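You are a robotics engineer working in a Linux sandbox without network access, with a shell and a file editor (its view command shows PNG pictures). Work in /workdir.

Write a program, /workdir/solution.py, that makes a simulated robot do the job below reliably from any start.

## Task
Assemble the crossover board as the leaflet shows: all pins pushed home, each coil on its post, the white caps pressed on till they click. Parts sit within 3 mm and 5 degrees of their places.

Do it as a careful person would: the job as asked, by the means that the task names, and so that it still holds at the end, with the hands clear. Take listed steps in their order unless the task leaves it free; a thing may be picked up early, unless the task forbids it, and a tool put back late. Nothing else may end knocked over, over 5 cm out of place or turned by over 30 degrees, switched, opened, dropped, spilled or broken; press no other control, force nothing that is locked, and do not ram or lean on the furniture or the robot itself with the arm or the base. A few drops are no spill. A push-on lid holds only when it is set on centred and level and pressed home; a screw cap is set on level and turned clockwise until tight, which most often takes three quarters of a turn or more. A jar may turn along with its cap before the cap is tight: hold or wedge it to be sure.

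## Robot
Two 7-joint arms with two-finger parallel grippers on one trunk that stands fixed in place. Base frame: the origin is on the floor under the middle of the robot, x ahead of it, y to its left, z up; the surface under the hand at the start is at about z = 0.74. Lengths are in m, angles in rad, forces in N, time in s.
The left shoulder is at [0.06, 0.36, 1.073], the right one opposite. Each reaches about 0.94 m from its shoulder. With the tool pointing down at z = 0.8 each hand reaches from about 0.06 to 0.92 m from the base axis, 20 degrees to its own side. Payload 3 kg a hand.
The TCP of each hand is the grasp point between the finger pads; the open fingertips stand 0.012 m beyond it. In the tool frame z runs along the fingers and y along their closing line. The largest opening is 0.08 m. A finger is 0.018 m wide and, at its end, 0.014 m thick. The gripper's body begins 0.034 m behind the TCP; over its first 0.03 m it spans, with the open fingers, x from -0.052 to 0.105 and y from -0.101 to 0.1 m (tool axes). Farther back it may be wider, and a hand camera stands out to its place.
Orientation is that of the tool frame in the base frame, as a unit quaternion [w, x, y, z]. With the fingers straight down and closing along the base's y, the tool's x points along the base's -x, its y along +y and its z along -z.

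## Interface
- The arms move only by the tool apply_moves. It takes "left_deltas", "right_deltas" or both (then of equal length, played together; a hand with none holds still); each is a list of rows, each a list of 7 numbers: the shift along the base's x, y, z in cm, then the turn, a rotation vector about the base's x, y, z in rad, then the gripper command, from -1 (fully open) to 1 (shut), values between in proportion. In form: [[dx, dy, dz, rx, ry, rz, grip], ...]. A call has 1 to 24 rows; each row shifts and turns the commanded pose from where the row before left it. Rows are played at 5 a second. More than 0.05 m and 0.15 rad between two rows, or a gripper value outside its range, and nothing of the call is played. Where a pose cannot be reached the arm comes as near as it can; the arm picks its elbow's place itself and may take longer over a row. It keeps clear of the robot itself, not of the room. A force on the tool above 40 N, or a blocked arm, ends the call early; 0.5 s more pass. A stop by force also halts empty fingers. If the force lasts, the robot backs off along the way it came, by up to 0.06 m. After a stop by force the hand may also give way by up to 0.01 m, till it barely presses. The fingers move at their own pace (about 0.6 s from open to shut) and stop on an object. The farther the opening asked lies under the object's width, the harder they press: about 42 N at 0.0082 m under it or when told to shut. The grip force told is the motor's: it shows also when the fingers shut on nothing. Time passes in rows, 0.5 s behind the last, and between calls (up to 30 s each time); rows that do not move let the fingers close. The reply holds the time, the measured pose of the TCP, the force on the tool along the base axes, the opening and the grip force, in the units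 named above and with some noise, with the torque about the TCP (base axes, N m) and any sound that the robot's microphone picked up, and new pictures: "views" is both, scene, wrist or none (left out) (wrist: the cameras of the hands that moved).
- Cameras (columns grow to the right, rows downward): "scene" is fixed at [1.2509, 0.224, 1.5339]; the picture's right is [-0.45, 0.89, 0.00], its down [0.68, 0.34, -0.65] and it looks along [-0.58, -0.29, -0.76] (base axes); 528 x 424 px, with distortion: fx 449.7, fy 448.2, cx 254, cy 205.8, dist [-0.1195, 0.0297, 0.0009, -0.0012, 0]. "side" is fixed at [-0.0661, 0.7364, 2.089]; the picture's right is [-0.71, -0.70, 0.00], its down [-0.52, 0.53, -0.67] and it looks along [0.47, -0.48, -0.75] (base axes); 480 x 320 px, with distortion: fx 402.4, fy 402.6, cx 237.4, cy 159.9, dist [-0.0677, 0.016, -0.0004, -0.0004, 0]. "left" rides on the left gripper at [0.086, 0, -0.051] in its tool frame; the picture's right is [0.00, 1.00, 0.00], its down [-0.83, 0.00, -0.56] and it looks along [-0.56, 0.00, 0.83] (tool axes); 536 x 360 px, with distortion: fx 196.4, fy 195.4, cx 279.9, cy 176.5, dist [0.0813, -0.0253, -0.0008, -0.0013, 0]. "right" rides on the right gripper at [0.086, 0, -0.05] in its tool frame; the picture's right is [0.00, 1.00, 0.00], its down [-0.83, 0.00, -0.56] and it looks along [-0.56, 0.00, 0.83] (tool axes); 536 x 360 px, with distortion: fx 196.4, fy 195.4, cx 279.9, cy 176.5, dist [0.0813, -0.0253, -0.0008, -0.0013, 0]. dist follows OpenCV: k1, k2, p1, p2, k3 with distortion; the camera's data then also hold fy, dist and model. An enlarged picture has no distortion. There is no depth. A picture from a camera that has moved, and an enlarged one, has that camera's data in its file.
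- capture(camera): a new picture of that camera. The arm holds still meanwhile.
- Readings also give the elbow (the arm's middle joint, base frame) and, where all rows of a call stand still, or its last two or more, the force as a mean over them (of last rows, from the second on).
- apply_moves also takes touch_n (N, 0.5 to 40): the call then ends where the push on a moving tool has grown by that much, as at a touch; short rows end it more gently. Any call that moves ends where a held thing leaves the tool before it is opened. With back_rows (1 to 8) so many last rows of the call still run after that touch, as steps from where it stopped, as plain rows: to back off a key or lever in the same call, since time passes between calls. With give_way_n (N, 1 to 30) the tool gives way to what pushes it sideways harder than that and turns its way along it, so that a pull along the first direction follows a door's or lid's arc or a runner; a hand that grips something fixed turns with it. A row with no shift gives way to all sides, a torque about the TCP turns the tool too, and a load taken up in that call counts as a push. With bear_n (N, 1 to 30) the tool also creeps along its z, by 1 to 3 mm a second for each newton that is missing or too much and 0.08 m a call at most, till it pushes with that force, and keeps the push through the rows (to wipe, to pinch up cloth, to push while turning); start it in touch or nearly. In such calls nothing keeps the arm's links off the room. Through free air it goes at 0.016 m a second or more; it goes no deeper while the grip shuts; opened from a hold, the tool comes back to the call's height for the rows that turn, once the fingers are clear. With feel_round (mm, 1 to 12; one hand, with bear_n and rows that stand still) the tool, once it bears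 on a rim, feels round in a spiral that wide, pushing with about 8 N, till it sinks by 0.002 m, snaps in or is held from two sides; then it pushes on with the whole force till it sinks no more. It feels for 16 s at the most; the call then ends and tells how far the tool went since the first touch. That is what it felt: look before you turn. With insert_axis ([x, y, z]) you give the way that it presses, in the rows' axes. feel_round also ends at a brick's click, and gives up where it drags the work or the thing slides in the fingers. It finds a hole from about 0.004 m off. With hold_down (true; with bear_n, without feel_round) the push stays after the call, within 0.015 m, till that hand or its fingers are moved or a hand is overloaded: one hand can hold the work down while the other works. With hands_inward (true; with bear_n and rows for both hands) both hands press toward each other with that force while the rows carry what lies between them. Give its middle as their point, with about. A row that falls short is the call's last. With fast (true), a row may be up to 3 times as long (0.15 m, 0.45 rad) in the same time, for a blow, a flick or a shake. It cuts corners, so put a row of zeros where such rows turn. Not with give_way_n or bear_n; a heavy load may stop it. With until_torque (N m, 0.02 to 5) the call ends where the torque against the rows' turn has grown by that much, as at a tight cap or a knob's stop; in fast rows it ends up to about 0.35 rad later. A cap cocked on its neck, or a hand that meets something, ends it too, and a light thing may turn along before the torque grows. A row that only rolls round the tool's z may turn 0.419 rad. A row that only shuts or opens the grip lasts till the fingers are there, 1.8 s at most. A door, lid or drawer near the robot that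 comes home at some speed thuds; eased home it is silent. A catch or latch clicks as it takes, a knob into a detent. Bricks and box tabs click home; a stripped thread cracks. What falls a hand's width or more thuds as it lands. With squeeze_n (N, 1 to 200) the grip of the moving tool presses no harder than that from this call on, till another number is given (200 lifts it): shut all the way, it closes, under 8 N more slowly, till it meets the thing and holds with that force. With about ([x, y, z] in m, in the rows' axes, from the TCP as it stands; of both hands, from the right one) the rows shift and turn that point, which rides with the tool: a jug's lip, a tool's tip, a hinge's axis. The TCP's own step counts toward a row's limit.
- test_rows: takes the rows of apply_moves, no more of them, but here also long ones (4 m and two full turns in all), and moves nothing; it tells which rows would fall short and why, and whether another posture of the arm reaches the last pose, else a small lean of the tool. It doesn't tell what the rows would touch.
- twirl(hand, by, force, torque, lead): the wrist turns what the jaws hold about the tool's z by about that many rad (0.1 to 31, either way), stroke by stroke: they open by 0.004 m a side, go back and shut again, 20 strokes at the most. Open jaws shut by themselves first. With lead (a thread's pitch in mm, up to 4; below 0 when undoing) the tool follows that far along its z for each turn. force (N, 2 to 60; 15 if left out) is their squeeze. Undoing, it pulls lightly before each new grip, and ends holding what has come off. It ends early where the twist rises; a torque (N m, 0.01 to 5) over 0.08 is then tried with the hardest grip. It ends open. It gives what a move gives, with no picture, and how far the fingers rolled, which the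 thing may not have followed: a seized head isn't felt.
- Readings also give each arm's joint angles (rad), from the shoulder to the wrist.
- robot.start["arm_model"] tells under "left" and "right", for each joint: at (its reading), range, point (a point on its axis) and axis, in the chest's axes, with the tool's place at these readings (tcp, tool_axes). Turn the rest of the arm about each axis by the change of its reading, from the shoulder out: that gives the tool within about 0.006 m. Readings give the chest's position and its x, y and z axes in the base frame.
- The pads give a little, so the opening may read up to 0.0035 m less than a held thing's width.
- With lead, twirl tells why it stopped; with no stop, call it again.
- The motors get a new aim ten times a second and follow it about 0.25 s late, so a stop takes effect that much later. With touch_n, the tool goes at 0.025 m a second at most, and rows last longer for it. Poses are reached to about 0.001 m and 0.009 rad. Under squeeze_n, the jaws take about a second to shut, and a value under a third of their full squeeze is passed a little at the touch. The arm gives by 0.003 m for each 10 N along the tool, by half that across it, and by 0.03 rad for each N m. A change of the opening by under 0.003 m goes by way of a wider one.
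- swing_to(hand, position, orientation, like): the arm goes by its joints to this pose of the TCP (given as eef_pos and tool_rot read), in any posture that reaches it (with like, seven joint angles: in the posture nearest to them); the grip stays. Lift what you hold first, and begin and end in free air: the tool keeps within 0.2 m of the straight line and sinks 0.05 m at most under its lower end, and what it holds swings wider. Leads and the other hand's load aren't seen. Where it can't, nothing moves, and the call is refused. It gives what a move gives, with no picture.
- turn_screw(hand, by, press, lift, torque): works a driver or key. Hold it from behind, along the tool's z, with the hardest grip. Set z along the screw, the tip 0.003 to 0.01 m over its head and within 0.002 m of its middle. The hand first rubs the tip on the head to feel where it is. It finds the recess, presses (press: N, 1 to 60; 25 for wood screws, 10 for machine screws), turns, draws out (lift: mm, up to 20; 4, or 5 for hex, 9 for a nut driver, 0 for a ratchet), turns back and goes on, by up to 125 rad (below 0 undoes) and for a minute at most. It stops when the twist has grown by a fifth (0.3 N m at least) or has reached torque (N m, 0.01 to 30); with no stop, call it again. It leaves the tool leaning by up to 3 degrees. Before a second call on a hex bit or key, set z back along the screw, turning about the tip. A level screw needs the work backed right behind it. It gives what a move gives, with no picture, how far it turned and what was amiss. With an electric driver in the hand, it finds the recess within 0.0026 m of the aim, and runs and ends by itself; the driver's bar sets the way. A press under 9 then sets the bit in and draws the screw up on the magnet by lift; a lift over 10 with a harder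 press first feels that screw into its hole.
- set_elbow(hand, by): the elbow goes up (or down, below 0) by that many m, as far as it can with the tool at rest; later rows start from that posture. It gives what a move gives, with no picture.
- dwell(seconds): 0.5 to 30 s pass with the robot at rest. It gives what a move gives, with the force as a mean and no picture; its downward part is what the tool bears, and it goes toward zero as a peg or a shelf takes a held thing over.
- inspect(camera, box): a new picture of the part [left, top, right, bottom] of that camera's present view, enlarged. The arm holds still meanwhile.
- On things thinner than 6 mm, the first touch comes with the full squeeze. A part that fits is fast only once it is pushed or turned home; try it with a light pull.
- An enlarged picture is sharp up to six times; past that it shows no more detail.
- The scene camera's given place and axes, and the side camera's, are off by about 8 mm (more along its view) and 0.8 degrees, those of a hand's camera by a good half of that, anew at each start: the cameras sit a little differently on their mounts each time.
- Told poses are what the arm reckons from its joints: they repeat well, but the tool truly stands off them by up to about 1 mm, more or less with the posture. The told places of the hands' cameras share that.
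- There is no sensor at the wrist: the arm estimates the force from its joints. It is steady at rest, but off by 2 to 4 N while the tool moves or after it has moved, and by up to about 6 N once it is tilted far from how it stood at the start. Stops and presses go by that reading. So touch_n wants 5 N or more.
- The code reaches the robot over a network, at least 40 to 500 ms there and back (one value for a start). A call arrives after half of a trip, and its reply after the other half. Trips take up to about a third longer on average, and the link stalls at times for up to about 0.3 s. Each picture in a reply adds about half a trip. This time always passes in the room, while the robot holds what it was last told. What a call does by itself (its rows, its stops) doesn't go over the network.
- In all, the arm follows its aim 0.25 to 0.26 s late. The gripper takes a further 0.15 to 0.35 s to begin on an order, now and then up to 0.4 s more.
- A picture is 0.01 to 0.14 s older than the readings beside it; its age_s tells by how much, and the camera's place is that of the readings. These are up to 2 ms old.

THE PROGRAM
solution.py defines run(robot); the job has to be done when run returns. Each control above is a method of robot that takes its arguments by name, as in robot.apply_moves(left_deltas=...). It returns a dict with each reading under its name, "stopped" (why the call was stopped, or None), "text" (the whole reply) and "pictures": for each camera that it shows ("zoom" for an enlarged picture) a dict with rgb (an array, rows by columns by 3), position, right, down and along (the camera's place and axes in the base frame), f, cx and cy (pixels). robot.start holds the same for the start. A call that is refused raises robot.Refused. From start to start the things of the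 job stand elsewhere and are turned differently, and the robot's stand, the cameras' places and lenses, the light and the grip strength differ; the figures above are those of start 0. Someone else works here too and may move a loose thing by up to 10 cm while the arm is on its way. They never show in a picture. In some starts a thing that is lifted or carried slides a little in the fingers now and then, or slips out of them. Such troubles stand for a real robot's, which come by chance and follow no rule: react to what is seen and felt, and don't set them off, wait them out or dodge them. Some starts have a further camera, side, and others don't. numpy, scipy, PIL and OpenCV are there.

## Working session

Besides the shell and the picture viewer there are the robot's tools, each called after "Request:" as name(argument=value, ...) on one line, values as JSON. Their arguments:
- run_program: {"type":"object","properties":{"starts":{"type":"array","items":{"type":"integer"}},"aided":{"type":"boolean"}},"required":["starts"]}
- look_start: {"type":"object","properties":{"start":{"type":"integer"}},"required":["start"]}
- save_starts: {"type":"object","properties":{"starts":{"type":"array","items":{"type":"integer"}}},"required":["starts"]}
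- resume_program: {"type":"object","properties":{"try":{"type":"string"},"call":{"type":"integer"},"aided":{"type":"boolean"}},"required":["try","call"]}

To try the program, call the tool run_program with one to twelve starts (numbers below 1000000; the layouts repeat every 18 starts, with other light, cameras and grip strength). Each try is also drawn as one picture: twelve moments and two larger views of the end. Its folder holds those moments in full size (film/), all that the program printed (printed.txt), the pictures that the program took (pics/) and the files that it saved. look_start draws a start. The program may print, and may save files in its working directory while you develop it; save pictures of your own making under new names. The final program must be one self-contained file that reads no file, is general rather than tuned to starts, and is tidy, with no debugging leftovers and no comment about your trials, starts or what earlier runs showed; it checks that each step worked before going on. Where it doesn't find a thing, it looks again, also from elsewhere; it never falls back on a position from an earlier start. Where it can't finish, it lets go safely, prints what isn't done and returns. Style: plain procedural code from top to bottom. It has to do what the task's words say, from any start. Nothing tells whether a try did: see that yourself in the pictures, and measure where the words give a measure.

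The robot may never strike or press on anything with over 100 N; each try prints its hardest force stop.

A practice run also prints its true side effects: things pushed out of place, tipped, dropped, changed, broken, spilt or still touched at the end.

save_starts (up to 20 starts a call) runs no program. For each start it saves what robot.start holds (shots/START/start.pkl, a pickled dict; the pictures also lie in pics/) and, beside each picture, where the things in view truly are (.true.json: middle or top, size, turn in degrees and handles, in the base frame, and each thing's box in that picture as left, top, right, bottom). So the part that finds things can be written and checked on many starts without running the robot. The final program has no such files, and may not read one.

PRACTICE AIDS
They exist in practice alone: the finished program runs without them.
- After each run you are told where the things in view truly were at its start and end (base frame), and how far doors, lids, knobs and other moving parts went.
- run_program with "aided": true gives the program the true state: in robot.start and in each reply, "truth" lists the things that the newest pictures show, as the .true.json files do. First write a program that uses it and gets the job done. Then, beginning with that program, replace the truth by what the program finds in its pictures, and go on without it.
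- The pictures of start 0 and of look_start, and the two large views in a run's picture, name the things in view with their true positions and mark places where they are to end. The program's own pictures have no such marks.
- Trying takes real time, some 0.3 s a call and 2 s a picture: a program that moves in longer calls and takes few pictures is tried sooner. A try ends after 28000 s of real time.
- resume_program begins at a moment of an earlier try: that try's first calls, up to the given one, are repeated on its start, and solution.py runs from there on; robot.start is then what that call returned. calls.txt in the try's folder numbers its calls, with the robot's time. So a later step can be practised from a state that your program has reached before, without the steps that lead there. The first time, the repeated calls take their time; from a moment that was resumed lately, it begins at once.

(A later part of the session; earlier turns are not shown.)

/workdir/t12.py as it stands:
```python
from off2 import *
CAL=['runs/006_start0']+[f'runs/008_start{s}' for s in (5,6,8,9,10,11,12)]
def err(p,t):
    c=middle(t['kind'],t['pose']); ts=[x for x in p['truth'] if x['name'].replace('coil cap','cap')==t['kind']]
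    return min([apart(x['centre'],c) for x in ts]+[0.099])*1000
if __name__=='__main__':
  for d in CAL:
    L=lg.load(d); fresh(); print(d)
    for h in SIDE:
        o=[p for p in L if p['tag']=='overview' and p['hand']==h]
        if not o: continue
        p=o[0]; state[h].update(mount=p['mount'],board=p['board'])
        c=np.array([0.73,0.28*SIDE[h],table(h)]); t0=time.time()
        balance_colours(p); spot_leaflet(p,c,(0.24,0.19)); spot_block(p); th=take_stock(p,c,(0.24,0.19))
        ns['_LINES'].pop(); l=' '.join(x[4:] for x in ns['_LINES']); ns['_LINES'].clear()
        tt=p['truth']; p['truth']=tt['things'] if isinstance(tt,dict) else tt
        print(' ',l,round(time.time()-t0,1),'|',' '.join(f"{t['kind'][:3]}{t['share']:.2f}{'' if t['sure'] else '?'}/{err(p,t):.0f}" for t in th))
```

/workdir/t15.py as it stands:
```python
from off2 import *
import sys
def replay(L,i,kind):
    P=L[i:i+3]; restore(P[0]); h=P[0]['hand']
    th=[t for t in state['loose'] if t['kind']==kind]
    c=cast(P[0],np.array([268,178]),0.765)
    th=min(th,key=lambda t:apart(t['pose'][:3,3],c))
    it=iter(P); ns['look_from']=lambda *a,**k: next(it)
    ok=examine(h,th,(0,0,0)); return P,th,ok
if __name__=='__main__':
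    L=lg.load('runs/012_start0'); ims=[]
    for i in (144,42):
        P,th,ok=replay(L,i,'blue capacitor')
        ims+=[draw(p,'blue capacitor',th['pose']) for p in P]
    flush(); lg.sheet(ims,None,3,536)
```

```bash
cd /workdir && cat new/e_find.py
```

```text
# ---------------------------------------------------------------- finding the loose parts

def needed(kind):
    return sum(STEPS[step][0] == kind for step in STEPS if step not in state["done"])


def forget(*things):
    state["loose"] = [other for other in state["loose"] if not any(other is thing for thing in things)]


def on_block(point):
    return "block" in state and within(state["block"], np.array(SIZE["kitting block"][:2]) / 2, point)


def block_top(hand):
    return table(hand) + SIZE["kitting block"][2]


def in_groove(point):
    across = apply(np.linalg.inv(state["block"]), point)[1] if on_block(point) else np.inf
    return np.abs(across - np.array(GROOVES)).min() < 0.004


def stood(position, yaw):
    """An upright pose with that yaw or its opposite, whichever is nearer to the way the board's slots run."""
    return frame(position, turn("z", yaw % np.pi))


def spot_block(picture):
    hand, kind = picture["hand"], "kitting block"
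    for blob in sorted(blobs(picture, kind), key=lambda blob: cv2.contourArea(blob[:, :2].copy()))[-1:]:
        place = cast(picture, blob_middle(blob), table(hand))
        fits = [fit_blobs(kind, stood(place, yaw), [(picture, blob)], STANDING) for yaw in (0.0, 0.8, 1.6, 2.4)]
        pose, miss = min(fits, key=lambda fit: fit[1])
        debug("block", np.round(pose[:2, 3], 4), np.degrees(heading(pose)).round(1), round(miss * 1000, 1))
        pose, share = fit_edges(kind, pose, [picture], STANDING, 0.006)
        debug("blockfit", np.round(pose[:2, 3], 4), np.degrees(heading(pose)).round(1), round(share, 2))
        if miss < 0.008 and share > 0.6:
            state["block"] = stood(pose[:3, 3], heading(pose))


def spot_leaflet(picture, centre, half):
    """Note where the leaflet's foot is and how far it reaches to this hand's side."""
    hand = picture["hand"]
    white, places = plan_view(picture, colour_mask(picture, "cap"), centre, half, CELL)
    white[places[..., 0] < state[hand]["board"][0, 3] + HOLDER[0] + 0.005] = 0
    for operation, radius in ((cv2.MORPH_OPEN, 0.002), (cv2.MORPH_CLOSE, 0.008), (cv2.MORPH_OPEN, 0.014)):
        white = cv2.morphologyEx(white, operation, disc(radius / CELL))
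    if white.any():
        x, y, _ = places[white > 0].T
        state[hand]["leaflet"] = x.min(), SIDE[hand] * (SIDE[hand] * y[x < x.min() + 0.03]).max()
        debug("leaflet", hand, np.round(state[hand]["leaflet"], 3))


def could_be(picture, kind, blob):
    """Whether the blob is about as large as the part could look."""
    size = np.array(cv2.minAreaRect(blob[:, :2].copy())[1]) * pixel_size(picture, cast(picture, blob_middle(blob), TABLE + 0.02))
    return size.min() > 0.4 * min(SIZE[kind]) and 0.45 * max(SIZE[kind]) < size.max() < max(SIZE[kind]) + 0.07


def known_things(hand, things):
    """The kind and pose of all that is fixed, and of those of the things that are known for sure."""
    return fixed_things(hand) + [(thing["kind"], thing["pose"]) for thing in things if thing["sure"]]


def covered(picture, blob, known):
    """Whether the blob's middle lies on one of the known things."""
    column, row = blob_middle(blob).astype(int)
    return fill(picture, [apply(pose, corners(kind)) for kind, pose in known])[row, column] > 0


def sight(picture, kind, guess, radius):
    """Look for an upright part round the guess; returns the thing, with how sure that is."""
    top = raised(guess, SIZE[kind][2] - SLICE)
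    pose, share = max(fit_standing(kind, guess, picture, radius), fit_standing(kind + " top", top, picture, radius),
                      key=lambda fit: fit[1])
    pose, place = at_height(pose, guess[2, 3]), pose[:3, 3]
    steady = in_groove(place) if kind in PITCH else not within(state[picture["hand"]]["board"], HOLDER, place)
    sure = share if steady and share > 0.65 else 0.0
    return {"kind": kind, "pose": pose if sure else guess, "sure": sure, "share": share}


def standing_at(picture, kind, blob):
    """The pose of an upright part that would be seen at the blob."""
    hand, height = picture["hand"], SIZE[kind][2]
    ground = block_top(hand) if on_block(cast(picture, blob_middle(blob), block_top(hand) + height / 2)) else table(hand)
    place = cast(picture, blob_middle(blob), ground + 0.6 * height) - 0.6 * height * UP
    return stood(place, heading(state["block"]) if "block" in state else np.pi / 2)


def take_stock(picture, centre, half):
    """Renew what is known of the loose things round centre; returns those that are in the picture."""
    hand = picture["hand"]
    foot, end = state[hand].get("leaflet", (np.inf, 0.0))
    before = [thing for thing in state["loose"] if within(frame(centre), half, thing["pose"][:3, 3])]
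    forget(*before)
    things = [sight(picture, thing["kind"], thing["pose"], 0.004) for thing in before
              if thing["sure"] and tilt(thing["pose"]) < 0.01]
    things = [thing for thing in things if thing["sure"] > 0.8]
    known = known_things(hand, things + state["loose"])
    sights = [(sight(picture, kind, standing_at(picture, kind, blob), 0.01), blob)
              for kind in filter(needed, SIZE) for blob in blobs(picture, kind, known) if could_be(picture, kind, blob)]
    for thing, blob in sorted(sights, key=lambda pair: (-pair[0]["sure"], -pair[0]["share"])):
        kind, place = thing["kind"], thing["pose"][:3, 3]
        if covered(picture, blob, known_things(hand, things)):
            thing["sure"] = 0.0
        found = sum(other["kind"] == kind and other["sure"] > 0 for other in state["loose"] + things)
        missing = found < needed(kind) and all("gain" in state[side] for side in SIDE)
        on_leaflet = place[0] > foot and SIDE[hand] * (end - place[1]) > -0.03
        if (thing["sure"] or missing) and within(frame(centre), half, place) and not on_leaflet:
            things.append(thing)
    state["loose"] += things
    debug_things(picture, things)
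    return things


def survey(hand):
    """Look down on this hand's side of the table."""
    centre, half = np.array([0.73, 0.23 if hand == "left" else -0.27, table(hand)]), (0.24, 0.19)
    make_way(hand)
    state[hand]["opening"] = 0.004
    picture = look_from(hand, hand_axes(-SIDE[hand] * np.pi / 2, -0.42), 0.33, centre, half)
    if "gain" not in state[hand]:
        balance_colours(picture)
        spot_leaflet(picture, centre, half)
    spot_block(picture)
    return take_stock(picture, centre, half)


def scout(hand, place):
    """Look down on the table round the place."""
    centre = np.array([place[0], place[1], table(hand)])
    make_way(hand)
    state[hand]["opening"] = 0.004
    picture = look_from(hand, hand_axes(bearing(hand, centre), -0.3), 0.27, centre, 0.13)
    if "block" not in state:
        spot_block(picture)
    return take_stock(picture, centre, 0.13)


def mark_contrast(picture, kind, pose):
    """How plainly the picture shows the part's underside (its pins, or a cap's hollow) where the pose has it."""
    view = camera_pose(picture)[:3, 3] - pose[:3, 3]
    facing = -view @ pose[:3, 2] / np.linalg.norm(view)
    if facing < (0.25 if kind == "cap" else -0.3):
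        return None
    if kind == "cap":
        marks, aside = apply(pose, [[0.0, 0.0, 0.0]]), 0.0075
    else:
        marks, aside = apply(pose, np.vstack([pins(kind) * [1, 1, share] for share in (0.55, 0.7, 0.85)])), 0.0022
    across = np.cross(view, pose[:3, 2])
    across *= aside / np.linalg.norm(across)
    shade = sample(tones(picture), project(picture, marks[:, None] + np.outer([-1, 0, 1], across)))
    return np.linalg.norm(shade[:, [0, 2]] - shade[:, 1:2], axis=2).min(1).mean()


def right_way_round(kind, pose, pictures):
    """Of the poses with the same silhouette, the one that has the part's underside where it is seen."""
    flipped = pose @ frame(SIZE[kind][2] * UP, turn("x", np.pi))
    ends = sorted([pose, flipped], key=tilt)
    if kind in COILS:
        return ends[0]
    rolls = np.radians(np.arange(0, 180, 4)) if is_round(kind) and kind in PITCH else [0.0]
    trials = [end @ frame(np.zeros(3), turn("z", roll)) for end in ends for roll in rolls]
    seen = [[c for c in (mark_contrast(picture, kind, trial) for picture in pictures) if c is not None] for trial in trials]
    unseen = 0.28 if tilt(ends[0]) < 0.1 and in_groove(ends[0][:3, 3]) else 0.14
    scores = [np.mean(contrasts) if contrasts else unseen for contrasts in seen]
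    debug("ends", kind, np.round([max(scores[:len(rolls)]), max(scores[len(rolls):])], 3), np.round([tilt(e) for e in ends], 2))
    return trials[int(np.argmax(scores))]


def fit_anyhow(kind, centre, pictures, views):
    """Fit the part on each of its faces and at a slant, from its blobs on; returns the best pose and its share."""
    fits = []
    for tip in [np.eye(3), turn("x", np.pi / 2), turn("y", np.pi / 2)][:2 if is_round(kind) else 3]:
        guesses = [frame(centre, turn("z", yaw) @ tip) @ frame(-SIZE[kind][2] / 2 * UP) for yaw in (0.0, 0.8, 1.6, 2.4)]
        for freedom, bonus in ((LEVEL, 0.08), (ANYHOW, 0.0)):
            pose, _ = min((fit_blobs(kind, guess, views, freedom) for guess in guesses), key=lambda fit: fit[1])
            pose = best_shift(kind, pose, pictures, 0.0012, *[(way, -0.005, 0.005) for way in np.eye(3)])
            fits.append((*fit_edges(kind, pose, pictures, freedom), bonus))
    return max(fits, key=lambda fit: fit[1] + fit[2])[:2]


def examine(hand, thing, swings):
    """Look at the thing closely from three sides to learn how it lies; returns whether it is that kind of part."""
    kind, centre = thing["kind"], middle(thing["kind"], thing["pose"])
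    known, pictures, views = known_things(hand, [other for other in state["loose"] if other is not thing]), [], []
    for swing in swings:
        axes = hand_axes(bearing(hand, centre) - SIDE[hand] * swing, 0.1)
        picture = look_from(hand, axes, 0.14, centre - 0.02 * UP, max(SIZE[kind]) / 2 + 0.02, 0.04)
        pictures.append(picture)
        near = [blob for blob in blobs(picture, kind, known) if could_be(picture, kind, blob)]
        if near:
            views.append((picture, min(near, key=lambda blob: apart(blob_middle(blob), project(picture, centre)))))
    if len(views) < 2:
        return False
    pose, share = fit_anyhow(kind, centre, pictures, views)
    if share < 0.75 and len(views) == 3:      # glare or a neighbour may have spoilt one of the blobs
        fits = [fit_anyhow(kind, centre, pictures, views[:k] + views[k + 1:]) for k in range(3)]
        pose, share = max([(pose, share)] + fits, key=lambda fit: fit[1])
    pose = right_way_round(kind, pose, pictures)
    if tilt(pose) < 0.1:
        yaw = heading(state["block"]) if is_round(kind) and on_block(centre) else heading(pose)
        pose = stood(middle(kind, pose) - SIZE[kind][2] / 2 * UP, yaw)
    ground = heights(hand, 0.0, thing)[tuple(cells(middle(kind, pose)))]
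    if abs(ground - lowest(kind, pose)) < 0.0025:
        pose = raised(pose, ground - lowest(kind, pose))
    debug_examined(pictures, kind, pose, share)
    if share > 0.55:
        thing.update(pose=pose, sure=share)
    return share > 0.55


def find(kind, last_seen):
    """A loose part of this kind; given last_seen, the one that went missing there rather than another that is known."""
    own = "right" if kind in PITCH else "left"
    searches = [(own, None), (own, (0.72, 0.0)), (OTHER[own], None), (own, (0.58, 0.0)), (OTHER[own], (0.72, 0.0))]
    searches += [(hand, (x, y * SIDE[hand])) for hand in (own, OTHER[own]) for x in (0.62, 0.84) for y in (0.2, 0.42)]
    others = []
    if last_seen is not None:
        searches.insert(0, (own if last_seen[1] * SIDE[own] > -0.06 else OTHER[own], last_seen))
        others = [thing["pose"][:3, 3] for thing in state["loose"] if thing["kind"] == kind and thing["sure"]]
    for count, (hand, place) in enumerate(searches):
        things = [thing for thing in (survey(hand) if place is None else scout(hand, place))
                  if thing["kind"] == kind and all(apart(thing["pose"][:3, 3], other) > 0.01 for other in others)]
        origin = SHOULDER[hand] if last_seen is None else last_seen
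        for thing in sorted(things, key=lambda thing: (last_seen is None and not thing["sure"],
                                                       apart(thing["pose"][:3, 3], origin) - 0.1 * thing["share"])):
            swings = np.array([0.3, -0.9, 1.5]) + 0.3 * (count % 3)
            if (thing["sure"] and last_seen is None) or examine(hand, thing, swings):
                forget(*[other for other in state["loose"] if not other["sure"] and COLOUR[other["kind"]] == COLOUR[kind]])
                return thing
            if not thing["sure"]:
                forget(thing)
    raise Failed(f"no {kind} was found")
```

```bash
cd /workdir && cat new/f_plan.py
```

```text
# ---------------------------------------------------------------- choosing a grip and a goal

LEANS, RISES = np.radians(np.arange(-54, 46, 3)), (0.0, 0.003, 0.006, 0.010, 0.015, 0.021)
ALL_ROUND = np.radians(np.arange(0, 360, 15))
PAD = np.array([[x, 0.0, z] for x in np.arange(-8, 9, 2) for z in np.arange(-5, 12, 2)]) / 1000
ROOMY, TIGHT, RELEASE = 0.010, 0.004, 0.008  # by how much the fingers stand wider than the part
HANDY = np.array([0.59, -0.03])               # in front of the board, where both hands reach with ease


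def level_angle(pose):
    """The angle about the part's own z at which its side points neither up nor down."""
    return np.arctan2(-pose[2, 0], pose[2, 1])


def grips(kind, pose, axis):
    """The tool poses that close the fingers along that axis of the part, with a cost for each."""
    face, centre = np.array(SIZE[kind]) / 2, middle(kind, pose)
    closings = np.outer([1, -1], np.eye(3)[axis])
    if is_round(kind):
        face[:2] = 0.7 * face[0] if axis == 2 else 0.003
        closings = closings if axis == 2 else turn("z", level_angle(pose) + ALL_ROUND[:, None])[..., 0]
    sideways = [0.0] if is_round(kind) and tilt(pose) < 0.1 else np.arange(-5, 6) * 0.003
    lean, along, up = (values.ravel() for values in np.meshgrid(LEANS, sideways, RISES))
    tips = lowest(kind, pose) - centre[2] + 0.0025 + 0.012 * np.cos(lean) + 0.009 * np.abs(np.sin(lean))
    local = np.tile(np.eye(4), (len(lean), 1, 1))
    local[:, :3, :3], local[:, 0, 3], local[:, 2, 3] = turn("y", -lean[:, None]) @ DOWN, along, tips + up
    poses, costs = [np.zeros((0, 4, 4))], [np.zeros(0)]
    for x, y, z in closings @ pose[:3, :3].T:
        if abs(z) < 0.4:
            poses.append(frame(centre, turn("z", np.arctan2(-x, y)) @ turn("x", np.arcsin(z))) @ local)
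            costs.append(1.5 * np.abs(lean) + 40 * np.abs(along) + 80 * up + 5 * abs(z) + (axis == 2))
    poses, costs = np.concatenate(poses), np.concatenate(costs)
    inside = np.linalg.inv(frame(centre, pose[:3, :3])) @ poses
    face[axis] = face[axis] if is_round(kind) and axis < 2 else 1.0
    hold = (np.abs(PAD @ inside[:, :3, :3].transpose(0, 2, 1) + inside[:, None, :3, 3]) <= face).all(2).sum(1)
    poses, costs = poses[hold >= 7], (costs + 15 / np.maximum(hold, 1))[hold >= 7]
    deepest = ((apply(pose, solid(kind)) - poses[:, None, :3, 3]) * poses[:, None, :3, 2]).sum(2).min(1)
    return poses[deepest > -0.031], costs[deepest > -0.031]


def span(kind, grip):
    """The part's width between the fingers; grip is the tool's pose in the part's frame."""
    return SIZE[kind][np.abs(grip[:3, 1]).argmax()]


def feasible(hand, poses):
    """Whether the arm can take these poses without standing far out to its side."""
    twists, outboard = twist(hand, poses), SIDE[hand] * (wrist(poses) - SHOULDER[hand])[..., 1]
    return (reaches(hand, poses) & (twists > -1.8) & (twists < 3.3) & (outboard < 0.12)
            & (wrist_bend(hand, poses) > -0.45) & (np.abs(poses[..., 2, 1]) < 0.4))


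def alike(poses, pose):
    return np.abs(poses[:, :3, :3] - pose[:3, :3]).max((1, 2)) < 0.08


def spun(pose, angles):
    """The pose turned about the vertical through its origin by each of the angles."""
    return np.array([frame(pose[:3, 3], turn("z", angle) @ pose[:3, :3]) for angle in angles])


def resting(kind, axes, spot):
    """The pose with these axes that rests on the spot."""
    pose = frame(spot, axes) @ frame(-SIZE[kind][2] / 2 * UP)
    return raised(pose, spot[2] - apply(pose, solid(kind))[:, 2].min())


def seat_goals(hand, thing, step):
    """Each goal is a choice of poses for the part, and by how much it may still be tipped when let go."""
    return [(spun(seat(hand, step), [0.0] if thing["kind"] in PITCH else ALL_ROUND), 0.0)]


def free_spots(hand, thing, spots, level):
    """The best few of the spots where the part has room on that level."""
    at = cells(spots)
    ground = heights(hand, max(SIZE[thing["kind"]]) / 2 + 0.008, thing)
    free = spots[(ground[at[:, 0], at[:, 1]] < level + 0.002) & (apart(spots.T, thing["pose"][:3, 3]) > 0.02)]
    return [np.r_[spot[:2], level] for spot in sorted(free, key=lambda spot: apart(spot, HANDY))[:14]]


def table_spots(hand, thing):
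    spots = np.array([[x, y, 0.0] for x in np.arange(0.57, 0.80, 0.03) for y in np.arange(-0.43, 0.43, 0.05)])
    return free_spots(hand, thing, spots, table(hand))


def standing_goals(hand, thing, step):
    """Places where the part can stand: the block's grooves for one with pins, else the table."""
    if thing["kind"] not in PITCH:
        return [(spun(frame(spot), ALL_ROUND), 0.35) for spot in table_spots(hand, thing)]
    if "block" not in state:
        return []
    spots = apply(state["block"], [[x, y, 0.0] for x in (-0.04, 0.0, 0.04) for y in GROOVES])
    return [(spun(frame(spot, state["block"][:3, :3]), [0.0] if tilt(thing["pose"]) < 0.1 else [0.0, np.pi]), 0.2)
            for spot in free_spots(hand, thing, spots, block_top(hand))]


def lying_goals(hand, thing, step):
    """Places where the part can lie so that a hand has room to take it nearly from its top, and so stand it up."""
    kind, pose, goals = thing["kind"], thing["pose"], []
    taker, level = "right" if kind in PITCH else hand, level_angle(pose) if is_round(kind) else 0.0
    ground, points = heights(taker, 0.008, thing), hand_points(SIZE[kind][0] + ROOMY)
    for spot in table_spots(hand, thing) if tilt(pose) > 0.5 else []:
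        takes = spun(frame(spot + 0.017 * UP, hand_axes(0.0, -0.85)), ALL_ROUND)
        good = feasible(taker, takes) & (headroom(ground, takes, points) > 0)
        poses = [resting(kind, turn("z", yaw) @ turn("y", np.pi / 2) @ turn("z", roll - level), spot)
                 for yaw in ALL_ROUND[good & np.roll(good, 1) & np.roll(good, -1)] for roll in (np.pi / 2, -np.pi / 2)]
        goals += [(np.array(poses), 0.5)] if poses else []
    return goals


def open_goals(hand, thing, step):
    """Places on the open table, for the part as it lies."""
    return [(np.array([resting(thing["kind"], turn("z", yaw) @ thing["pose"][:3, :3], spot) for yaw in ALL_ROUND]), 0.5)
            for spot in table_spots(hand, thing)]


def picks_for(hand, thing, axis, leeway):
    """The grips along that axis which this hand has the reach and the room for, with their costs."""
    points = hand_points(SIZE[thing["kind"]][axis] + leeway)
    picks, costs = grips(thing["kind"], thing["pose"], axis)
    good = feasible(hand, picks)
    good[good] = headroom(heights(hand, (leeway - TIGHT) / 3, thing), picks[good], points) > 0.15 * leeway
    picks, costs = picks[good], costs[good]
    repeats = sum(alike(picks, tried) for tried in state["tried"] if apart(tried[:3, 3], thing["pose"][:3, 3]) < 0.03)
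    cramped = headroom(heights(hand, 0.7 * leeway, thing), picks, points) < 0
    return picks, costs + 0.2 * cramped + 0.4 * repeats ** 2 + 0.08 * (twist(hand, picks) - 0.6) ** 2


def choose(hand, thing, goals, axis, leeway):
    """The cheapest grip that takes the thing to the first goal it can, as a list of (cost, hand, grip, goal)."""
    kind, part = thing["kind"], thing["pose"]
    picks, costs = picks_for(hand, thing, axis, leeway)
    ground, points = heights(hand, 0.002, thing), hand_points(SIZE[kind][axis] + RELEASE)
    holds, tests = np.linalg.inv(picks) @ part, 0
    for poses, slack in goals if len(picks) else []:
        tips = np.array([0.0] if slack == 0 or tilt(part) < 0.1 else [0.0, slack / 2, slack, -slack / 2, -slack])
        tipped = np.repeat(holds[:, None], len(tips), 1)
        tipped[..., :3, :3] = turn("y", tips[:, None]) @ tipped[..., :3, :3]
        downward = np.einsum("ptk,gk->ptg", tipped[..., 2, :3], -poses[:, 2, :3])
        which, tip, goal = np.nonzero(downward > np.cos(0.96 if slack else 0.5))
        ends = poses[goal] @ np.linalg.inv(tipped)[which, tip]
        lean = np.arccos(np.clip(-ends[:, 2, 2], -1, 1))
        total = costs[which] + 1.5 * lean + 2 * np.abs(tips[tip]) + 0.08 * (twist(hand, ends) - 0.6) ** 2
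        order = np.flatnonzero(feasible(hand, ends))
        order = order[np.argsort(total[order])][:3000]
        order = order[headroom(ground, ends[order], points) > 0.0015]
        while len(order) and tests < 12:
            pick, end, hold = picks[which[order[0]]], ends[order[0]], holds[which[order[0]]]
            if can_follow(hand, route(hand, tool(hand), pick) + [pick] + route(hand, pick, end) + [end]):
                lift = lowest(kind, poses[0]) - lowest(kind, end @ hold)
                return [(total[order[0]], hand, np.linalg.inv(hold), raised(end @ hold, lift))]
            order, tests = order[~(alike(picks[which[order]], pick) & alike(ends[order], end))], tests + 1
            if tests % 3 == 0:
                break
    return []


def plan(step, thing):
    """How to bring the thing home, or else nearer to that; returns hand, grip, leeway, goal and if the goal is home."""
    kind, nearer = thing["kind"], "right" if thing["pose"][1, 3] < 0 else "left"
    axes = [axis for axis in (1, 0, 2) if (axis != 0 or not is_round(kind)) and (axis != 2 or PITCH.get(kind, 1) > 0.02)]
    for aims, leeway in (seat_goals, ROOMY), (standing_goals, ROOMY), (lying_goals, ROOMY), (open_goals, ROOMY), (open_goals, TIGHT):
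        choices = []
        for hand in (nearer, OTHER[nearer]):
            for axis in axes:
                if all(cost > 2.0 for cost, *_ in choices):
                    choices += choose(hand, thing, aims(hand, thing, step), axis, leeway)
        if choices:
            _, hand, grip, goal = min(choices, key=lambda choice: choice[0])
            debug_plan(hand, thing, grip, goal, choices, aims, leeway)
            state["tried"].append(thing["pose"] @ grip)
            return hand, grip, leeway, goal, aims is seat_goals
    raise Failed(f"there is no way to grip the {kind} where it is")
```

```bash
cd /workdir && cat new/g_work.py
```

```text
# ---------------------------------------------------------------- picking and placing

def holding(hand):
    return state[hand]["opening"] == 0 and state[hand]["gap"] > 0.005


def surroundings(kind, pose, margin, below=0.0):
    """Points round the part, for a picture that is to show it with a margin."""
    return (apply(pose, corners(kind))[:, None] + around([0, 0, -margin - below], margin, 2 * margin + below)).reshape(-1, 3)


def take_load(hand, kind, pose):
    """Note that the hand holds the part, which is at this pose now and may slide down yet."""
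    body, inverse = apply(pose, solid(kind)), np.linalg.inv(tool(hand))
    state[hand].update(hold=inverse @ pose, load=apply(inverse, np.vstack([body, body - 0.6 * SIZE[kind][2] * UP])))


def check_hold(hand, kind, picture):
    """Measure how far the part has slid in the fingers."""
    pose, closing = tool(hand) @ state[hand]["hold"], tool(hand)[:3, 1]
    pose = best_shift(kind, pose, [picture], 0.0007, (closing, -0.0014, 0.0014), (UP, -SIZE[kind][2], 0.008))
    pose, share = fit_edges(kind, pose, [picture], np.array([[*(0.002 * closing), 0, 0, 0], ANYHOW[2]]), 0.0015)
    debug_hold(hand, kind, picture, pose, share)
    if share > 0.4:
        take_load(hand, kind, pose)


def let_go(hand, width):
    set_fingers(hand, width + RELEASE)
    state[hand]["load"] = np.zeros((0, 3))
    rise(hand)


def pick(hand, thing, grip, leeway):
    """Grip the thing; returns whether the hand has it."""
    arm, kind = state[hand], thing["kind"]
    width = span(kind, grip)
    make_way(hand)
    arm["opening"] = width + leeway
    if not travel(hand, raised(thing["pose"] @ grip, 0.045), within=0.003):
        return False
    pose, share = fit_standing(kind, thing["pose"], look(hand, surroundings(kind, thing["pose"], 0.01)), 0.006)
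    debug_near(hand, kind, thing["pose"], pose, share)
    if share < 0.55:
        return False
    thing["pose"] = pose
    if not arrive(hand, raised(pose @ grip, 0.04), pose @ grip, step=0.005, touch_n=8):
        rise(hand)
        return False
    set_fingers(hand, 0.0)
    if abs(arm["gap"] - width + 0.001) > 0.004:
        let_go(hand, max(arm["gap"], width))
        return False
    hold = np.linalg.inv(grip)
    hold[[0, 2], 3] = apply(np.linalg.inv(tool(hand)), pose[:3, 3])[[0, 2]]
    take_load(hand, kind, tool(hand) @ hold)
    return True


def on_holes(picture, kind, goal):
    """The goal, shifted to where the picture shows the part's holes."""
    holes = apply(goal, pins(kind) * [1, 1, 0])
    pixels = [find_hole(picture, hole, 0.0025) for hole in holes]
    offsets = [cast(picture, pixel, hole[2]) - hole for pixel, hole in zip(pixels, holes) if pixel is not None]
    debug("holes", np.round(np.array(offsets) * 1000, 2).tolist())
    return frame(np.mean(offsets, axis=0)) @ goal if offsets else goal


def entry_depth(kind, goal, home):
    """How far the part goes down from where it meets the top of its holes, groove or post."""
    if kind not in PITCH:
        return 0.0 if not home else 0.008 if kind == "cap" else SIZE["post"][2]
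    enters = home or tilt(goal) < 0.3 and in_groove(goal[:3, 3])
    return lowest(kind, goal) - apply(goal, pins(kind))[:, 2].min() if enters else 0.0


def lower(hand, target, depth, home):
    """Let the part down by touch, feeling for the way in if it stops about depth short; returns how far it is short."""
    above = at_height(target, max(tool(hand)[2, 3], target[2, 3] + depth + 0.003))
    if arrive(hand, above, raised(target, depth + 0.003), step=0.005, touch_n=8):
        move(hand, raised(target, -0.02), step=0.003, rest=0, touch_n=6)
    short = tool(hand)[2, 3] - target[2, 3]
    debug("touch", round(short * 1000, 1), state["snapped"])
    if depth and holding(hand) and not state["snapped"] and (depth - 0.003 if home else 0.0) < short < depth + 0.004:
        play(hand, [np.zeros(6)] * 3, bear_n=12, feel_round=4, insert_axis=[0, 0, -1])
        debug("felt", np.round((tool(hand) - target)[:3, 3] * 1000, 1), state["snapped"])
    return tool(hand)[2, 3] - target[2, 3]


def press(hand, by, force):
    """Push down till the force is reached, and take the load off again."""
    aim = tool(hand)[2, 3] - by
    if shift(hand, -by * UP, 0.002, touch_n=force):
        shift(hand, (tool(hand)[2, 3] - aim) * UP, 0.01)


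def press_home(hand, kind, goal, short):
    """Press the part, which has found its way in, the rest of the way; returns how far it stays short."""
    if kind not in COILS or short > 0.001:
        press(hand, max(short, 0) + 0.009, 10 if kind in COILS else 20)
    if kind not in COILS and not state["snapped"]:
        press(hand, 0.025, 30)
    if not state["snapped"]:
        check_hold(hand, kind, look(hand, surroundings(kind, goal, 0.008)))
    debug("pressed", round((tool(hand) @ state[hand]["hold"] - goal)[2, 3] * 1000, 1), state["snapped"])
    return (tool(hand) @ state[hand]["hold"] - goal)[2, 3]


def deliver(hand, kind, goal, home):
    """Set the held part into the goal, and press if that is its home; returns how far it is short, or None if not in."""
    arm, gripped, depth = state[hand], state[hand]["hold"], entry_depth(kind, goal, home)
    holes, blind = home and kind in PITCH, depth and is_round(kind) and kind in PITCH
    for swing in (0.0, 0.1, -0.1, 0.2, -0.2) if blind else (0.0, 0.0, 0.0):
        aim = spun(goal, [swing])[0]
        if not rise(hand) or not move(hand, *route(hand, tool(hand), aim @ np.linalg.inv(arm["hold"]))) or not holding(hand):
            return None
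        shown = surroundings(kind, tool(hand) @ arm["hold"], 0.004, 0.6 * SIZE[kind][2])
        picture = look(hand, np.vstack([shown, around(goal[:3, 3], 0.026)]) if holes else shown)
        check_hold(hand, kind, picture)
        if home and np.linalg.norm((arm["hold"] - gripped)[:3, 3]) > 0.006:
            return None
        if holes:
            aim = spun(on_holes(picture, kind, goal), [swing])[0]
        short = lower(hand, aim @ np.linalg.inv(arm["hold"]), depth, home)
        if home and holding(hand) and not state["snapped"] and short < depth - 0.003:
            short = press_home(hand, kind, goal, short)
        if state["snapped"] or holding(hand) and short < (depth - 0.003 if depth else 0.015):
            return short
    return None


def put_down(hand, width):
    """Set whatever the hand holds on what is under it, and let go."""
    if holding(hand):
        move(hand, at_height(tool(hand), table(hand) + 0.012), step=0.005, rest=0, touch_n=6)
    let_go(hand, width)


def is_in(hand, step, pose):
    """Whether a part at this pose has already found its way into its holes or onto its post."""
    kind, home = STEPS[step][0], seat(hand, step)
    turned = not is_round(kind) and abs(np.sin(heading(pose) - heading(home))) > 0.1
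    return (tilt(pose) < 0.1 and not turned and apart(pose[:3, 3], home[:3, 3]) < 0.004
            and -0.004 < (pose - home)[2, 3] < entry_depth(kind, home, True) - 0.002)


def do_step(step):
    """Move a part of the step's kind, as often as it takes, till it is home."""
    kind, last_seen, state["tried"] = STEPS[step][0], None, []
    for _ in range(24):
        thing = find(kind, last_seen)
        hand, grip, leeway, goal, home = plan(step, thing)
        state["snapped"] = False
        picked = pick(hand, thing, grip, leeway)
        forget(thing)
        last_seen = thing["pose"][:3, 3]
        if not picked:
            continue
        was_in = home and is_in(hand, step, thing["pose"])
        short = press_home(hand, kind, goal, (thing["pose"] - goal)[2, 3]) if was_in else deliver(hand, kind, goal, home)
        if short is None and holding(hand) and deliver(hand, kind, thing["pose"], False) is None:
            put_down(hand, span(kind, grip))
        else:
            let_go(hand, span(kind, grip))
        last_seen = tool(hand)[:3, 3]
        if home and short is not None and (state["snapped"] or (was_in or kind in COILS) and short < 0.003):
            return
    raise Failed(f"the {kind} would not go home")


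def run(robot):
    state.clear()
    state.update(robot=robot, left={}, right={}, done=[], loose=[], snapped=False)
    note(robot.start)
    for hand in SIDE:
        lens = robot.start["pictures"].get(hand) or robot.capture(camera=hand)["pictures"][hand]
        state[hand].update(aim=tool(hand)[:3, :3], opening=OPEN, mount=np.zeros(6), load=np.zeros((0, 3)), lens=lens)
    try:
        make_way("left")
        calibrate("left", find_board("left"))
        survey("left")
        make_way("right")
        calibrate("right", state["left"]["board"])
        for step in STEPS:
            debug("STEP", step)
            do_step(step)
            state["done"].append(step)
    except (Failed, robot.Refused) as trouble:
        print(f"Stopped: {trouble}. Not done: {', '.join(step for step in STEPS if step not in state['done'])}.")
    for hand in SIDE:
        if state[hand]["opening"] == 0:
            put_down(hand, state[hand]["gap"])
        park(hand)
```

```bash
cd /workdir && cat new/z_dbg.py new/x_drop.py; cat ed.py sm.py tr.sh vw.py off2.py t16.py t18.py; ls runs; ls runs/017* | head -30
```

```text
# ---- debugging hooks (not part of the final file)
import pickle as _pickle, time as _time, sys as _sys, traceback as _tb
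_T0 = _time.time(); _LOG = []; _LINES = []; _N = [0]; _LAST = {}
np.set_printoptions(suppress=True, linewidth=200)
def debug(*a):
    _LINES.append(f"[{_N[0]}] " + " ".join(str(x) for x in a))
class _Spy:
    def __init__(s, robot): s._r = robot; s.start = robot.start; s.Refused = robot.Refused
    def __getattr__(s, name):
        def call(**kw):
            reply = getattr(s._r, name)(**kw); _N[0] += 1; _LAST["reply"] = reply
            if name == "apply_moves":
                hand = "left" if "left_deltas" in kw else "right"
                extra = [l for l in reply["text"].split("\n") if not l.startswith(("left", "right", "chest", "time", "truth")) or "reach" in l]
                opts = {k: v for k, v in kw.items() if "deltas" not in k}
                _LINES.append(f"   . {_N[0]} t={reply['time']} w={_time.time()-_T0:.0f} {hand[0]} n={len(kw[hand+'_deltas'])} {opts or ''} {reply[hand+'_eef_pos']} F={reply[hand+'_contact_force']} gap={reply[hand+'_finger_gap']} elb={reply[hand+'_elbow'][1]:.2f} q6={reply[hand+'_joint angles'][5]:.2f} {' | '.join(extra)[:260]}")
                if reply["stopped"] and "touch_n" not in kw and "bear_n" not in kw: debug("STOP", reply["stopped"][:120])
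                _LAST["time"] = reply["time"]
            if name == "set_elbow": _LINES.append(f"   . {_N[0]} t={reply['time']} ELBOW {kw['hand'][0]} {reply[kw['hand']+'_eef_pos']} {reply[kw['hand']+'_elbow']} {reply['stopped']}")
            if name == "test_rows" and "every row" not in reply["text"]: debug("test_rows", reply["text"][:200])
            return reply
        return call
_look = look
def look(hand, points):
    picture = _look(hand, points)
    f = _sys._getframe(1); tag = f.f_code.co_name
    if tag == "look_from": tag = f.f_back.f_code.co_name
    p = dict(picture); p["rgb"] = cv2.imencode(".png", picture["rgb"].astype(np.uint8))[1]
    t = _LAST["reply"].get("truth"); t = (t["things"] if isinstance(t, dict) else t) or []
    keep = {k: v for k, v in state.items() if k in ("done", "block", "loose")}
    keep.update({h: {k: v for k, v in state[h].items() if k != "lens"} for h in SIDE})
    p.update(tag=tag, truth=t, call=_N[0], state=_pickle.dumps(keep), tool=tool(hand), gap=state[hand]["gap"], mount=state[hand]["mount"].copy(), board=state[hand].get("board"))
    _LOG.append(p); picture["truth"] = t; picture["i"] = len(_LOG) - 1; _LAST["picture"] = picture
    _LINES.append(f"   . {_N[0]} w={_time.time()-_T0:.0f} picture {len(_LOG)-1} {tag}")
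    return picture
def _err(picture, kind, pose):
    c = apply(pose, [0, 0, (SIZE[kind][2] - (PIN if kind in PITCH else 0)) / 2])
    ts = [t for t in picture.get("truth") or [] if t["name"].replace("coil cap", "cap") == kind]
    if not ts: return ""
    t = min(ts, key=lambda t: np.linalg.norm(t["centre"] - c))
    return f"err={np.round((c - t['centre']) * 1000, 1)} true yaw {t['yaw']} tilt {t['tilt']}"
def debug_things(picture, things):
    debug("seen", f"p{picture.get('i')}", "; ".join(f"{t['kind'][:6]} {t['pose'][0,3]:.3f} {t['pose'][1,3]:.3f} q{t['share']:.2f}{'' if t['sure'] else '?'}" for t in things))
def debug_examined(pictures, kind, pose, share):
    debug("examined", f"p{pictures[0].get('i')}", kind, np.round(middle(kind, pose), 4), "z", np.round(pose[:3, 2], 2), "x", np.round(pose[:3, 0], 2), f"q{share:.2f}", _err(pictures[-1], kind, pose))
def _yl(hand, p): return f"{np.round(p[:3, 3], 3)} tw{twist(hand, p):.2f} lean{np.degrees(np.arctan2(-p[2, 0], -p[2, 2])):.0f} roll{np.degrees(np.arcsin(p[2, 1])):.0f}"
def debug_plan(hand, thing, grip, goal, choices, aims, play):
    debug("plan", aims.__name__[:4] + ("" if play > 0.005 else "TIGHT"), "xyz"[np.abs(grip[:3, 1]).argmax()], hand, thing["kind"], _yl(hand, thing["pose"] @ grip), "->", _yl(hand, goal @ grip), f"tilt{np.degrees(tilt(goal)):.0f}", [round(float(c[0]), 1) for c in choices])
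def debug_near(hand, kind, old, pose, share):
    debug("near", f"p{len(_LOG)-1}", np.round((pose - old)[:3, 3] * 1000, 1), f"{np.degrees(stride(old, pose)[5]):.1f}deg q{share:.2f}", _err(_LAST["picture"], kind, pose))
def debug_hold(hand, kind, picture, pose, share):
    old = tool(hand) @ state[hand]["hold"]; s = stride(old, pose); Y = tool(hand)[:3, 1]
    debug("hold", f"p{picture.get('i')}", np.round(np.array([s[:3] @ np.cross(Y, UP), s[:3] @ Y, s[2]]) * 1000, 1), f"{np.degrees(s[3:] @ Y):.1f}deg q{share:.2f} gap{state[hand]['gap']}", _err(picture, kind, pose))
_run = run
def run(robot):
    try:
        _run(_Spy(robot))
    except Exception:
        debug("CRASH", _tb.format_exc()); print(_tb.format_exc()[-600:])
    finally:
        debug("END", _LAST.get("time"), len(state["done"]))
        _pickle.dump(_LOG, open("log.pkl", "wb")); open("trace.txt", "w").write("\n".join(_LINES) + "\n")


# ---- fault injection for practice: let go of some parts on the way, and carry on past a failed step
_deliver, _do_step = deliver, do_step
_DROPS = {}
_NDROPS, _WEIGHTS = 5, np.array([1, 1, 1, 1, 1, 1, 1.5, 1, 1.5, 1.5, 1.5, 1.5, 1.5, 1.5])
def deliver(hand, kind, goal, home):
    if not _DROPS:
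        rng = np.random.default_rng(int(abs(state["robot"].start["pictures"]["left"]["f"]) * 1000) + int(state["robot"].start["pictures"]["left"]["rgb"].sum()) % 100000)
        names = list(STEPS)
        for k in rng.choice(len(names), _NDROPS, replace=False, p=_WEIGHTS / _WEIGHTS.sum()): _DROPS[names[k]] = float(np.clip(rng.uniform(-0.15, 1.15), 0, 1))
        debug("DROPS", {k: round(v, 2) for k, v in _DROPS.items()})
    step = list(STEPS)[len(state["done"])]
    if home and _DROPS.get(step) is not None:
        rise(hand)
        way = route(hand, tool(hand), goal @ np.linalg.inv(state[hand]["hold"]))
        row = stride(way[0], way[-1]) * _DROPS[step]; _DROPS[step] = None
        move(hand, way[0], frame(way[0][:3, 3] + row[:3], nudge(row)[:3, :3] @ way[0][:3, :3]), rest=0)
        debug("DROP", step, np.round(tool(hand)[:3, 3], 3))
        set_fingers(hand, state[hand]["gap"] + 0.004); set_fingers(hand, 0.0)
        return None
    return _deliver(hand, kind, goal, home)
def do_step(step):
    try: _do_step(step)
    except Failed as e: debug("FAILED", step, e); print("FAILED", step, e)
def rep(f,*pairs):
    f='/workdir/new/'+f; s=open(f).read()
    for a,b in zip(pairs[::2],pairs[1::2]):
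        assert s.count(a)==1,(s.count(a),a)
        s=s.replace(a,b)
    open(f,'w').write(s)
def func(f,name,new):
    import re
    f='/workdir/new/'+f; s=open(f).read()
    m=re.search(r'^def '+name+r'\(.*?(?=\n\n\n|\Z)',s,re.S|re.M); assert m,name
    tail=s[m.end():]
    open(f,'w').write(s[:m.start()]+new.strip('\n')+(tail if tail else '\n'))
# sm.py RUN : one-line summaries of unusual events per start
import sys,glob,re
for d in sorted(glob.glob(f'runs/{int(sys.argv[1]):03d}_start*'),key=lambda d:int(d.split('start')[1])):
    ev=[];step='';plans=0
    for l in open(d+'/trace.txt'):
        if l.startswith('   .'): continue
        n,_,l=l.strip().partition(' '); 
        if l.startswith('STEP'): step=l[5:].replace('cap on the ','cap-').replace(' coil',''); plans=0
        elif l.startswith('plan'):
            plans+=1
            w=l.split()
            if plans>1 or w[1]!='seat': ev.append(f'{step}:{w[1]}-{w[2]}{w[3][0]}')
        elif l.startswith('STOP'): ev.append(f'{step}:'+('LOST' if 'left the tool' in l else l[:70]))
        elif l.startswith('felt'):
            if 'True' not in l: ev.append(f'{step}:felt'+l.split('[')[1].split(']')[0].split()[2])
        elif l.startswith('hold'):
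            v=[float(x) for x in l.split('[')[1].split(']')[0].split()]; q=float(re.search(r'q([\d.]+)',l).group(1))
            if abs(v[2])>2 or q<0.45: ev.append(f'{step}:slid{v[2]:.0f}(q{q})')
        elif l.startswith('near'):
            q=float(re.search(r'q([\d.]+)',l).group(1))
            if q<0.7: ev.append(f'{step}:near q{q} '+l.split()[1])
        elif l.startswith('examined'): ev.append(f'{step}:exam '+l.split()[1]+' '+re.search(r' q([\d.]+)',l).group(1)+' z'+l.split(' z [')[1].split(']')[0].split()[2])
        elif l.startswith('DROP '): ev.append(f'{step}:DROP')
        elif l.startswith('FAILED'): ev.append(f'{step}:FAILED')
        elif l.startswith('test_rows'): ev.append('TR')
        elif l.startswith('CRASH'): ev.append('CRASH')
        elif l.startswith('END'): end=l
    s='';last=None
    for e in ev:
        a,_,b=e.partition(':')
        s+=(' '+b if a==last else ' '+a if not b else ' | '+e); last=a if b else last
    print(d.split('start')[1],end,s[:int(sys.argv[2]) if len(sys.argv)>2 else 420])
#!/bin/bash
# tr.sh run start from to
awk -v a=$3 -v b=$4 '{n=$2; if($1!=".") {n=$1; gsub(/[\[\]]/,"",n)}; if(n+0>=a && n+0<=b) print}' runs/$1_start$2/trace.txt | sed 's/  */ /g; s/w=[0-9]* //' | cut -c1-${5:-260}
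# vw.py cols w run:idx,idx run:idx ...
import sys,lg,glob
ims=[];lab=[]
for a in sys.argv[3:]:
    r,ix=a.split(':'); L=lg.load(glob.glob('runs/'+r.replace('s','_start'))[0])
    for i in ix.split(','):
        b=[int(x) for x in i.split('-')]
        for p in L[b[0]:b[-1]+1]: ims.append(p['rgb']); lab.append(f"{r} {p['i']} {p['tag']}")
lg.sheet(ims,lab,int(sys.argv[1]),int(sys.argv[2]))
import lg, numpy as np, cv2, pickle, json, time, glob
import subprocess
F="new/a_head.py new/b_move.py new/c_see.py new/d_board.py new/e_find.py new/f_plan.py new/g_work.py new/z_dbg.py".split()
ns={}
exec(compile("".join(open(f).read() for f in F),'solution.py','exec'),ns)
globals().update({k:v for k,v in ns.items() if not k.startswith('__')})
def flush():
    for l in ns['_LINES']: print(l)
    ns['_LINES'].clear()
def restore(p):
    st=pickle.loads(p['state']); state.clear(); state.update(st); state['tried']=[]
def fresh():
    state.clear(); state.update(done=[],loose=[],snapped=False,tried=[])
    for h in SIDE: state[h]=dict(board=frame([0.745,-0.005,0.7535]),pose=frame([0.48,0.38*SIDE[h],0.98],DOWN),load=np.zeros((0,3)),opening=0.08,mount=np.zeros(6))
def draw(p,kind,pose,im=None,col=(255,0,255)):
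    im=p['rgb'].copy() if im is None else im
    for x in rim(p,kind,pose)[1]: cv2.circle(im,(int(round(x[0])),int(round(x[1]))),1,col,-1)
    for x in project(p,apply(pose,pins(kind))): cv2.circle(im,(int(round(x[0])),int(round(x[1]))),3,(0,255,255),1)
    return im
def layout(n):
    fresh(); seen={}
    for f in glob.glob(f'shots/{n}/pics/*.true.json'):
        d=json.load(open(f))
        for t in (d if isinstance(d,list) else d['things']): seen[(t['name'],tuple(t['centre']))]=t
    for t in seen.values():
        k=t['name'].replace('coil cap','cap')
        if k in SIZE:
            pose=stood([*t['centre'][:2],t['foot_top_z'][1]-round(SIZE[k][2],3)],np.radians(t['yaw']))
            if k=='kitting block': state['block']=pose
            else: state['loose'].append(dict(kind=k,pose=pose,sure=1.0))
# replay surveys / near looks / holds / examines of logged runs with the present code
from off2 import *
import sys,re
from t12 import err
from t15 import replay
mode=sys.argv[1]; dirs=sorted(sum([glob.glob('runs/'+a.replace('s','_start')) for a in sys.argv[2:]],[]))
R={}
def cerr(p,kind,pose):
    c=apply(pose,[0,0,(SIZE[kind][2]-(PIN if kind in PITCH else 0))/2]); ts=[x for x in p['truth'] if x['name'].replace('coil cap','cap')==kind]
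    return min([(c-x['centre'])*1000 for x in ts]+[np.full(3,99.)],key=np.linalg.norm)
for d in dirs:
    L=lg.load(d)
    if mode=='survey':
        for p in L:
            if p['tag']!='survey': continue
            restore(p); h=p['hand']; c=np.array([0.73,0.23 if h=="left" else -0.27,table(h)])
            if 'gain' not in state[h]: balance_colours(p); spot_leaflet(p,c,(0.24,0.19))
            spot_block(p)
            for t in take_stock(p,c,(0.24,0.19)):
                if t['sure']: R.setdefault(t['kind'],[]).append([t['share'],err(p,t)])
                else: print(d,p['i'],t['kind'],round(t['share'],2),round(err(p,t)))
    if mode=='hold':
        for p in L:
            if p['tag']!='deliver': continue
            restore(p); h=p['hand']; kind=STEPS[list(STEPS)[len(state['done'])]][0]
            ns['_LINES'].clear(); check_hold(h,kind,p); q=float(re.search(r'q([\d.]+)',ns['_LINES'][-1]).group(1))
            e=cerr(p,kind,p['tool']@state[h]['hold']); R.setdefault(kind,[]).append([q,*e])
            if abs(e[2])>2 or q<0.5: print(d,ns['_LINES'][-1])
    if mode=='examine':
        ii=[p['i'] for p in L if p['tag']=='examine'][::3]
        for i in ii:
            restore(L[i]); kind=STEPS[list(STEPS)[len(state['done'])]][0]; t0=time.time(); ns['_LINES'].clear()
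            replay(L,i,kind); print(d[5:],' '.join(l[4:] for l in ns['_LINES']).replace(kind,''),round(time.time()-t0,1))
for k,v in R.items():
    v=np.array(v); print(f"{k:17s}",len(v),'min',v.min(0).round(2),'median',np.median(v,0).round(2),'max',v.max(0).round(2))
# replay scout + examine: t18.py run:scoutidx:examidx
from off2 import *
import sys
ims=[]
for a in sys.argv[1:]:
    r,si,ei=a.split(':'); L=lg.load(glob.glob('runs/'+r.replace('s','_start'))[0]); p=L[int(si)]
    restore(p); h=p['hand']; kind=STEPS[list(STEPS)[len(state['done'])]][0]
    c=cast(p,np.array([268,178]),table(h)); t0=time.time()
    if p['tag']=='survey': c,half=np.array([0.73,0.23 if h=="left" else -0.27,table(h)]),(0.24,0.19)
    else: half=0.13
    th=take_stock(p,c,half); print(a,kind,round(time.time()-t0,1)); flush()
    im=p['rgb'].copy(); m=colour_mask(p,kind); im[m>0]=0.5*im[m>0]+[120,0,120]
    for t in th: im=draw(p,t['kind'],t['pose'],im,(255,255,0))
    ims.append(im)
    if ei:
        P=L[int(ei):int(ei)+3]; it=iter(P); ns['look_from']=lambda *a,**k: next(it)
        c=cast(P[0],np.array([268,178]),0.765)
        t=min([t for t in th if t['kind']==kind],key=lambda t:apart(t['pose'][:3,3],c)); t0=time.time()
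        ok=examine(h,t,(0,0,0)); flush(); print(ok,round(time.time()-t0,1))
        for q in P:
            im=q['rgb'].copy(); m=colour_mask(q,kind); im[m>0]=0.7*im[m>0]+[70,0,70]; ims.append(draw(q,kind,t['pose'],im,(255,255,0)))
lg.sheet(ims,None,4,400)
002_start2
003_start0
004_start0
005_start0
006_start0
007_start1
007_start2
007_start3
007_start4
008_start10
008_start11
008_start12
008_start13
008_start14
008_start5
008_start6
008_start7
008_start8
008_start9
009_start100
009_start101
009_start102
009_start103
009_start104
009_start105
009_start106
009_start107
009_start108
009_start109
009_start110
009_start111
010_start0
011_start0
012_start0
012_start12
012_start8
013_start200
013_start201
013_start202
013_start203
013_start204
013_start205
013_start206
013_start207
013_start208
013_start209
014_start202
015_start202
016_start200
016_start202
016_start210
016_start211
016_start212
016_start213
016_start214
016_start215
016_start216
016_start217
017_start220
017_start221
017_start222
017_start223
017_start224
017_start225
017_start226
017_start227
017_start228
017_start229
017_start230
017_start231
runs/017_start220:
calls.txt
film
film.png
log.pkl
pics
printed.txt
solution.py
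trace.txt

runs/017_start221:
calls.txt
film
film.png
log.pkl
pics
printed.txt
solution.py
trace.txt

runs/017_start222:
calls.txt
film
film.png
log.pkl
pics
printed.txt
solution.py
trace.txt
```

```bash
cd /workdir && (time python3 t16.py survey '017s*' 2>&1 | tail -60) 2>&1
```

```text
runs/017_start224 56 white resistor 0.96 5
runs/017_start224 62 white resistor 0.34 99
runs/017_start225 62 yellow capacitor 0.81 2
runs/017_start227 102 cap 0.5 99
runs/017_start227 131 cap 0.51 63
runs/017_start227 131 cap 0.43 24
runs/017_start231 136 cap 0.4 99
large coil        51 min [1.  0.3] median [1.   1.18] max [1.   2.06]
medium coil       27 min [1.   0.17] median [1.   1.14] max [1.   3.07]
small coil        39 min [0.92 0.07] median [1.   0.79] max [1.   2.07]
cap               229 min [0.92 0.1 ] median [1.   1.22] max [1.   3.41]
white resistor    48 min [0.66 0.11] median [1.   1.08] max [ 1.   13.52]
yellow capacitor  110 min [0.8  0.12] median [1.   1.27] max [1.   2.51]
red capacitor     99 min [0.7  0.14] median [0.99 1.07] max [1.   2.91]
blue capacitor    87 min [0.82 0.14] median [0.99 1.03] max [1.   2.37]
green resistor    25 min [0.93 0.19] median [0.99 1.04] max [1.   2.08]
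orange connector  74 min [0.76 0.21] median [0.91 1.23] max [0.98 2.69]

real	1m14.018s
user	1m14.851s
sys	0m3.213s
```

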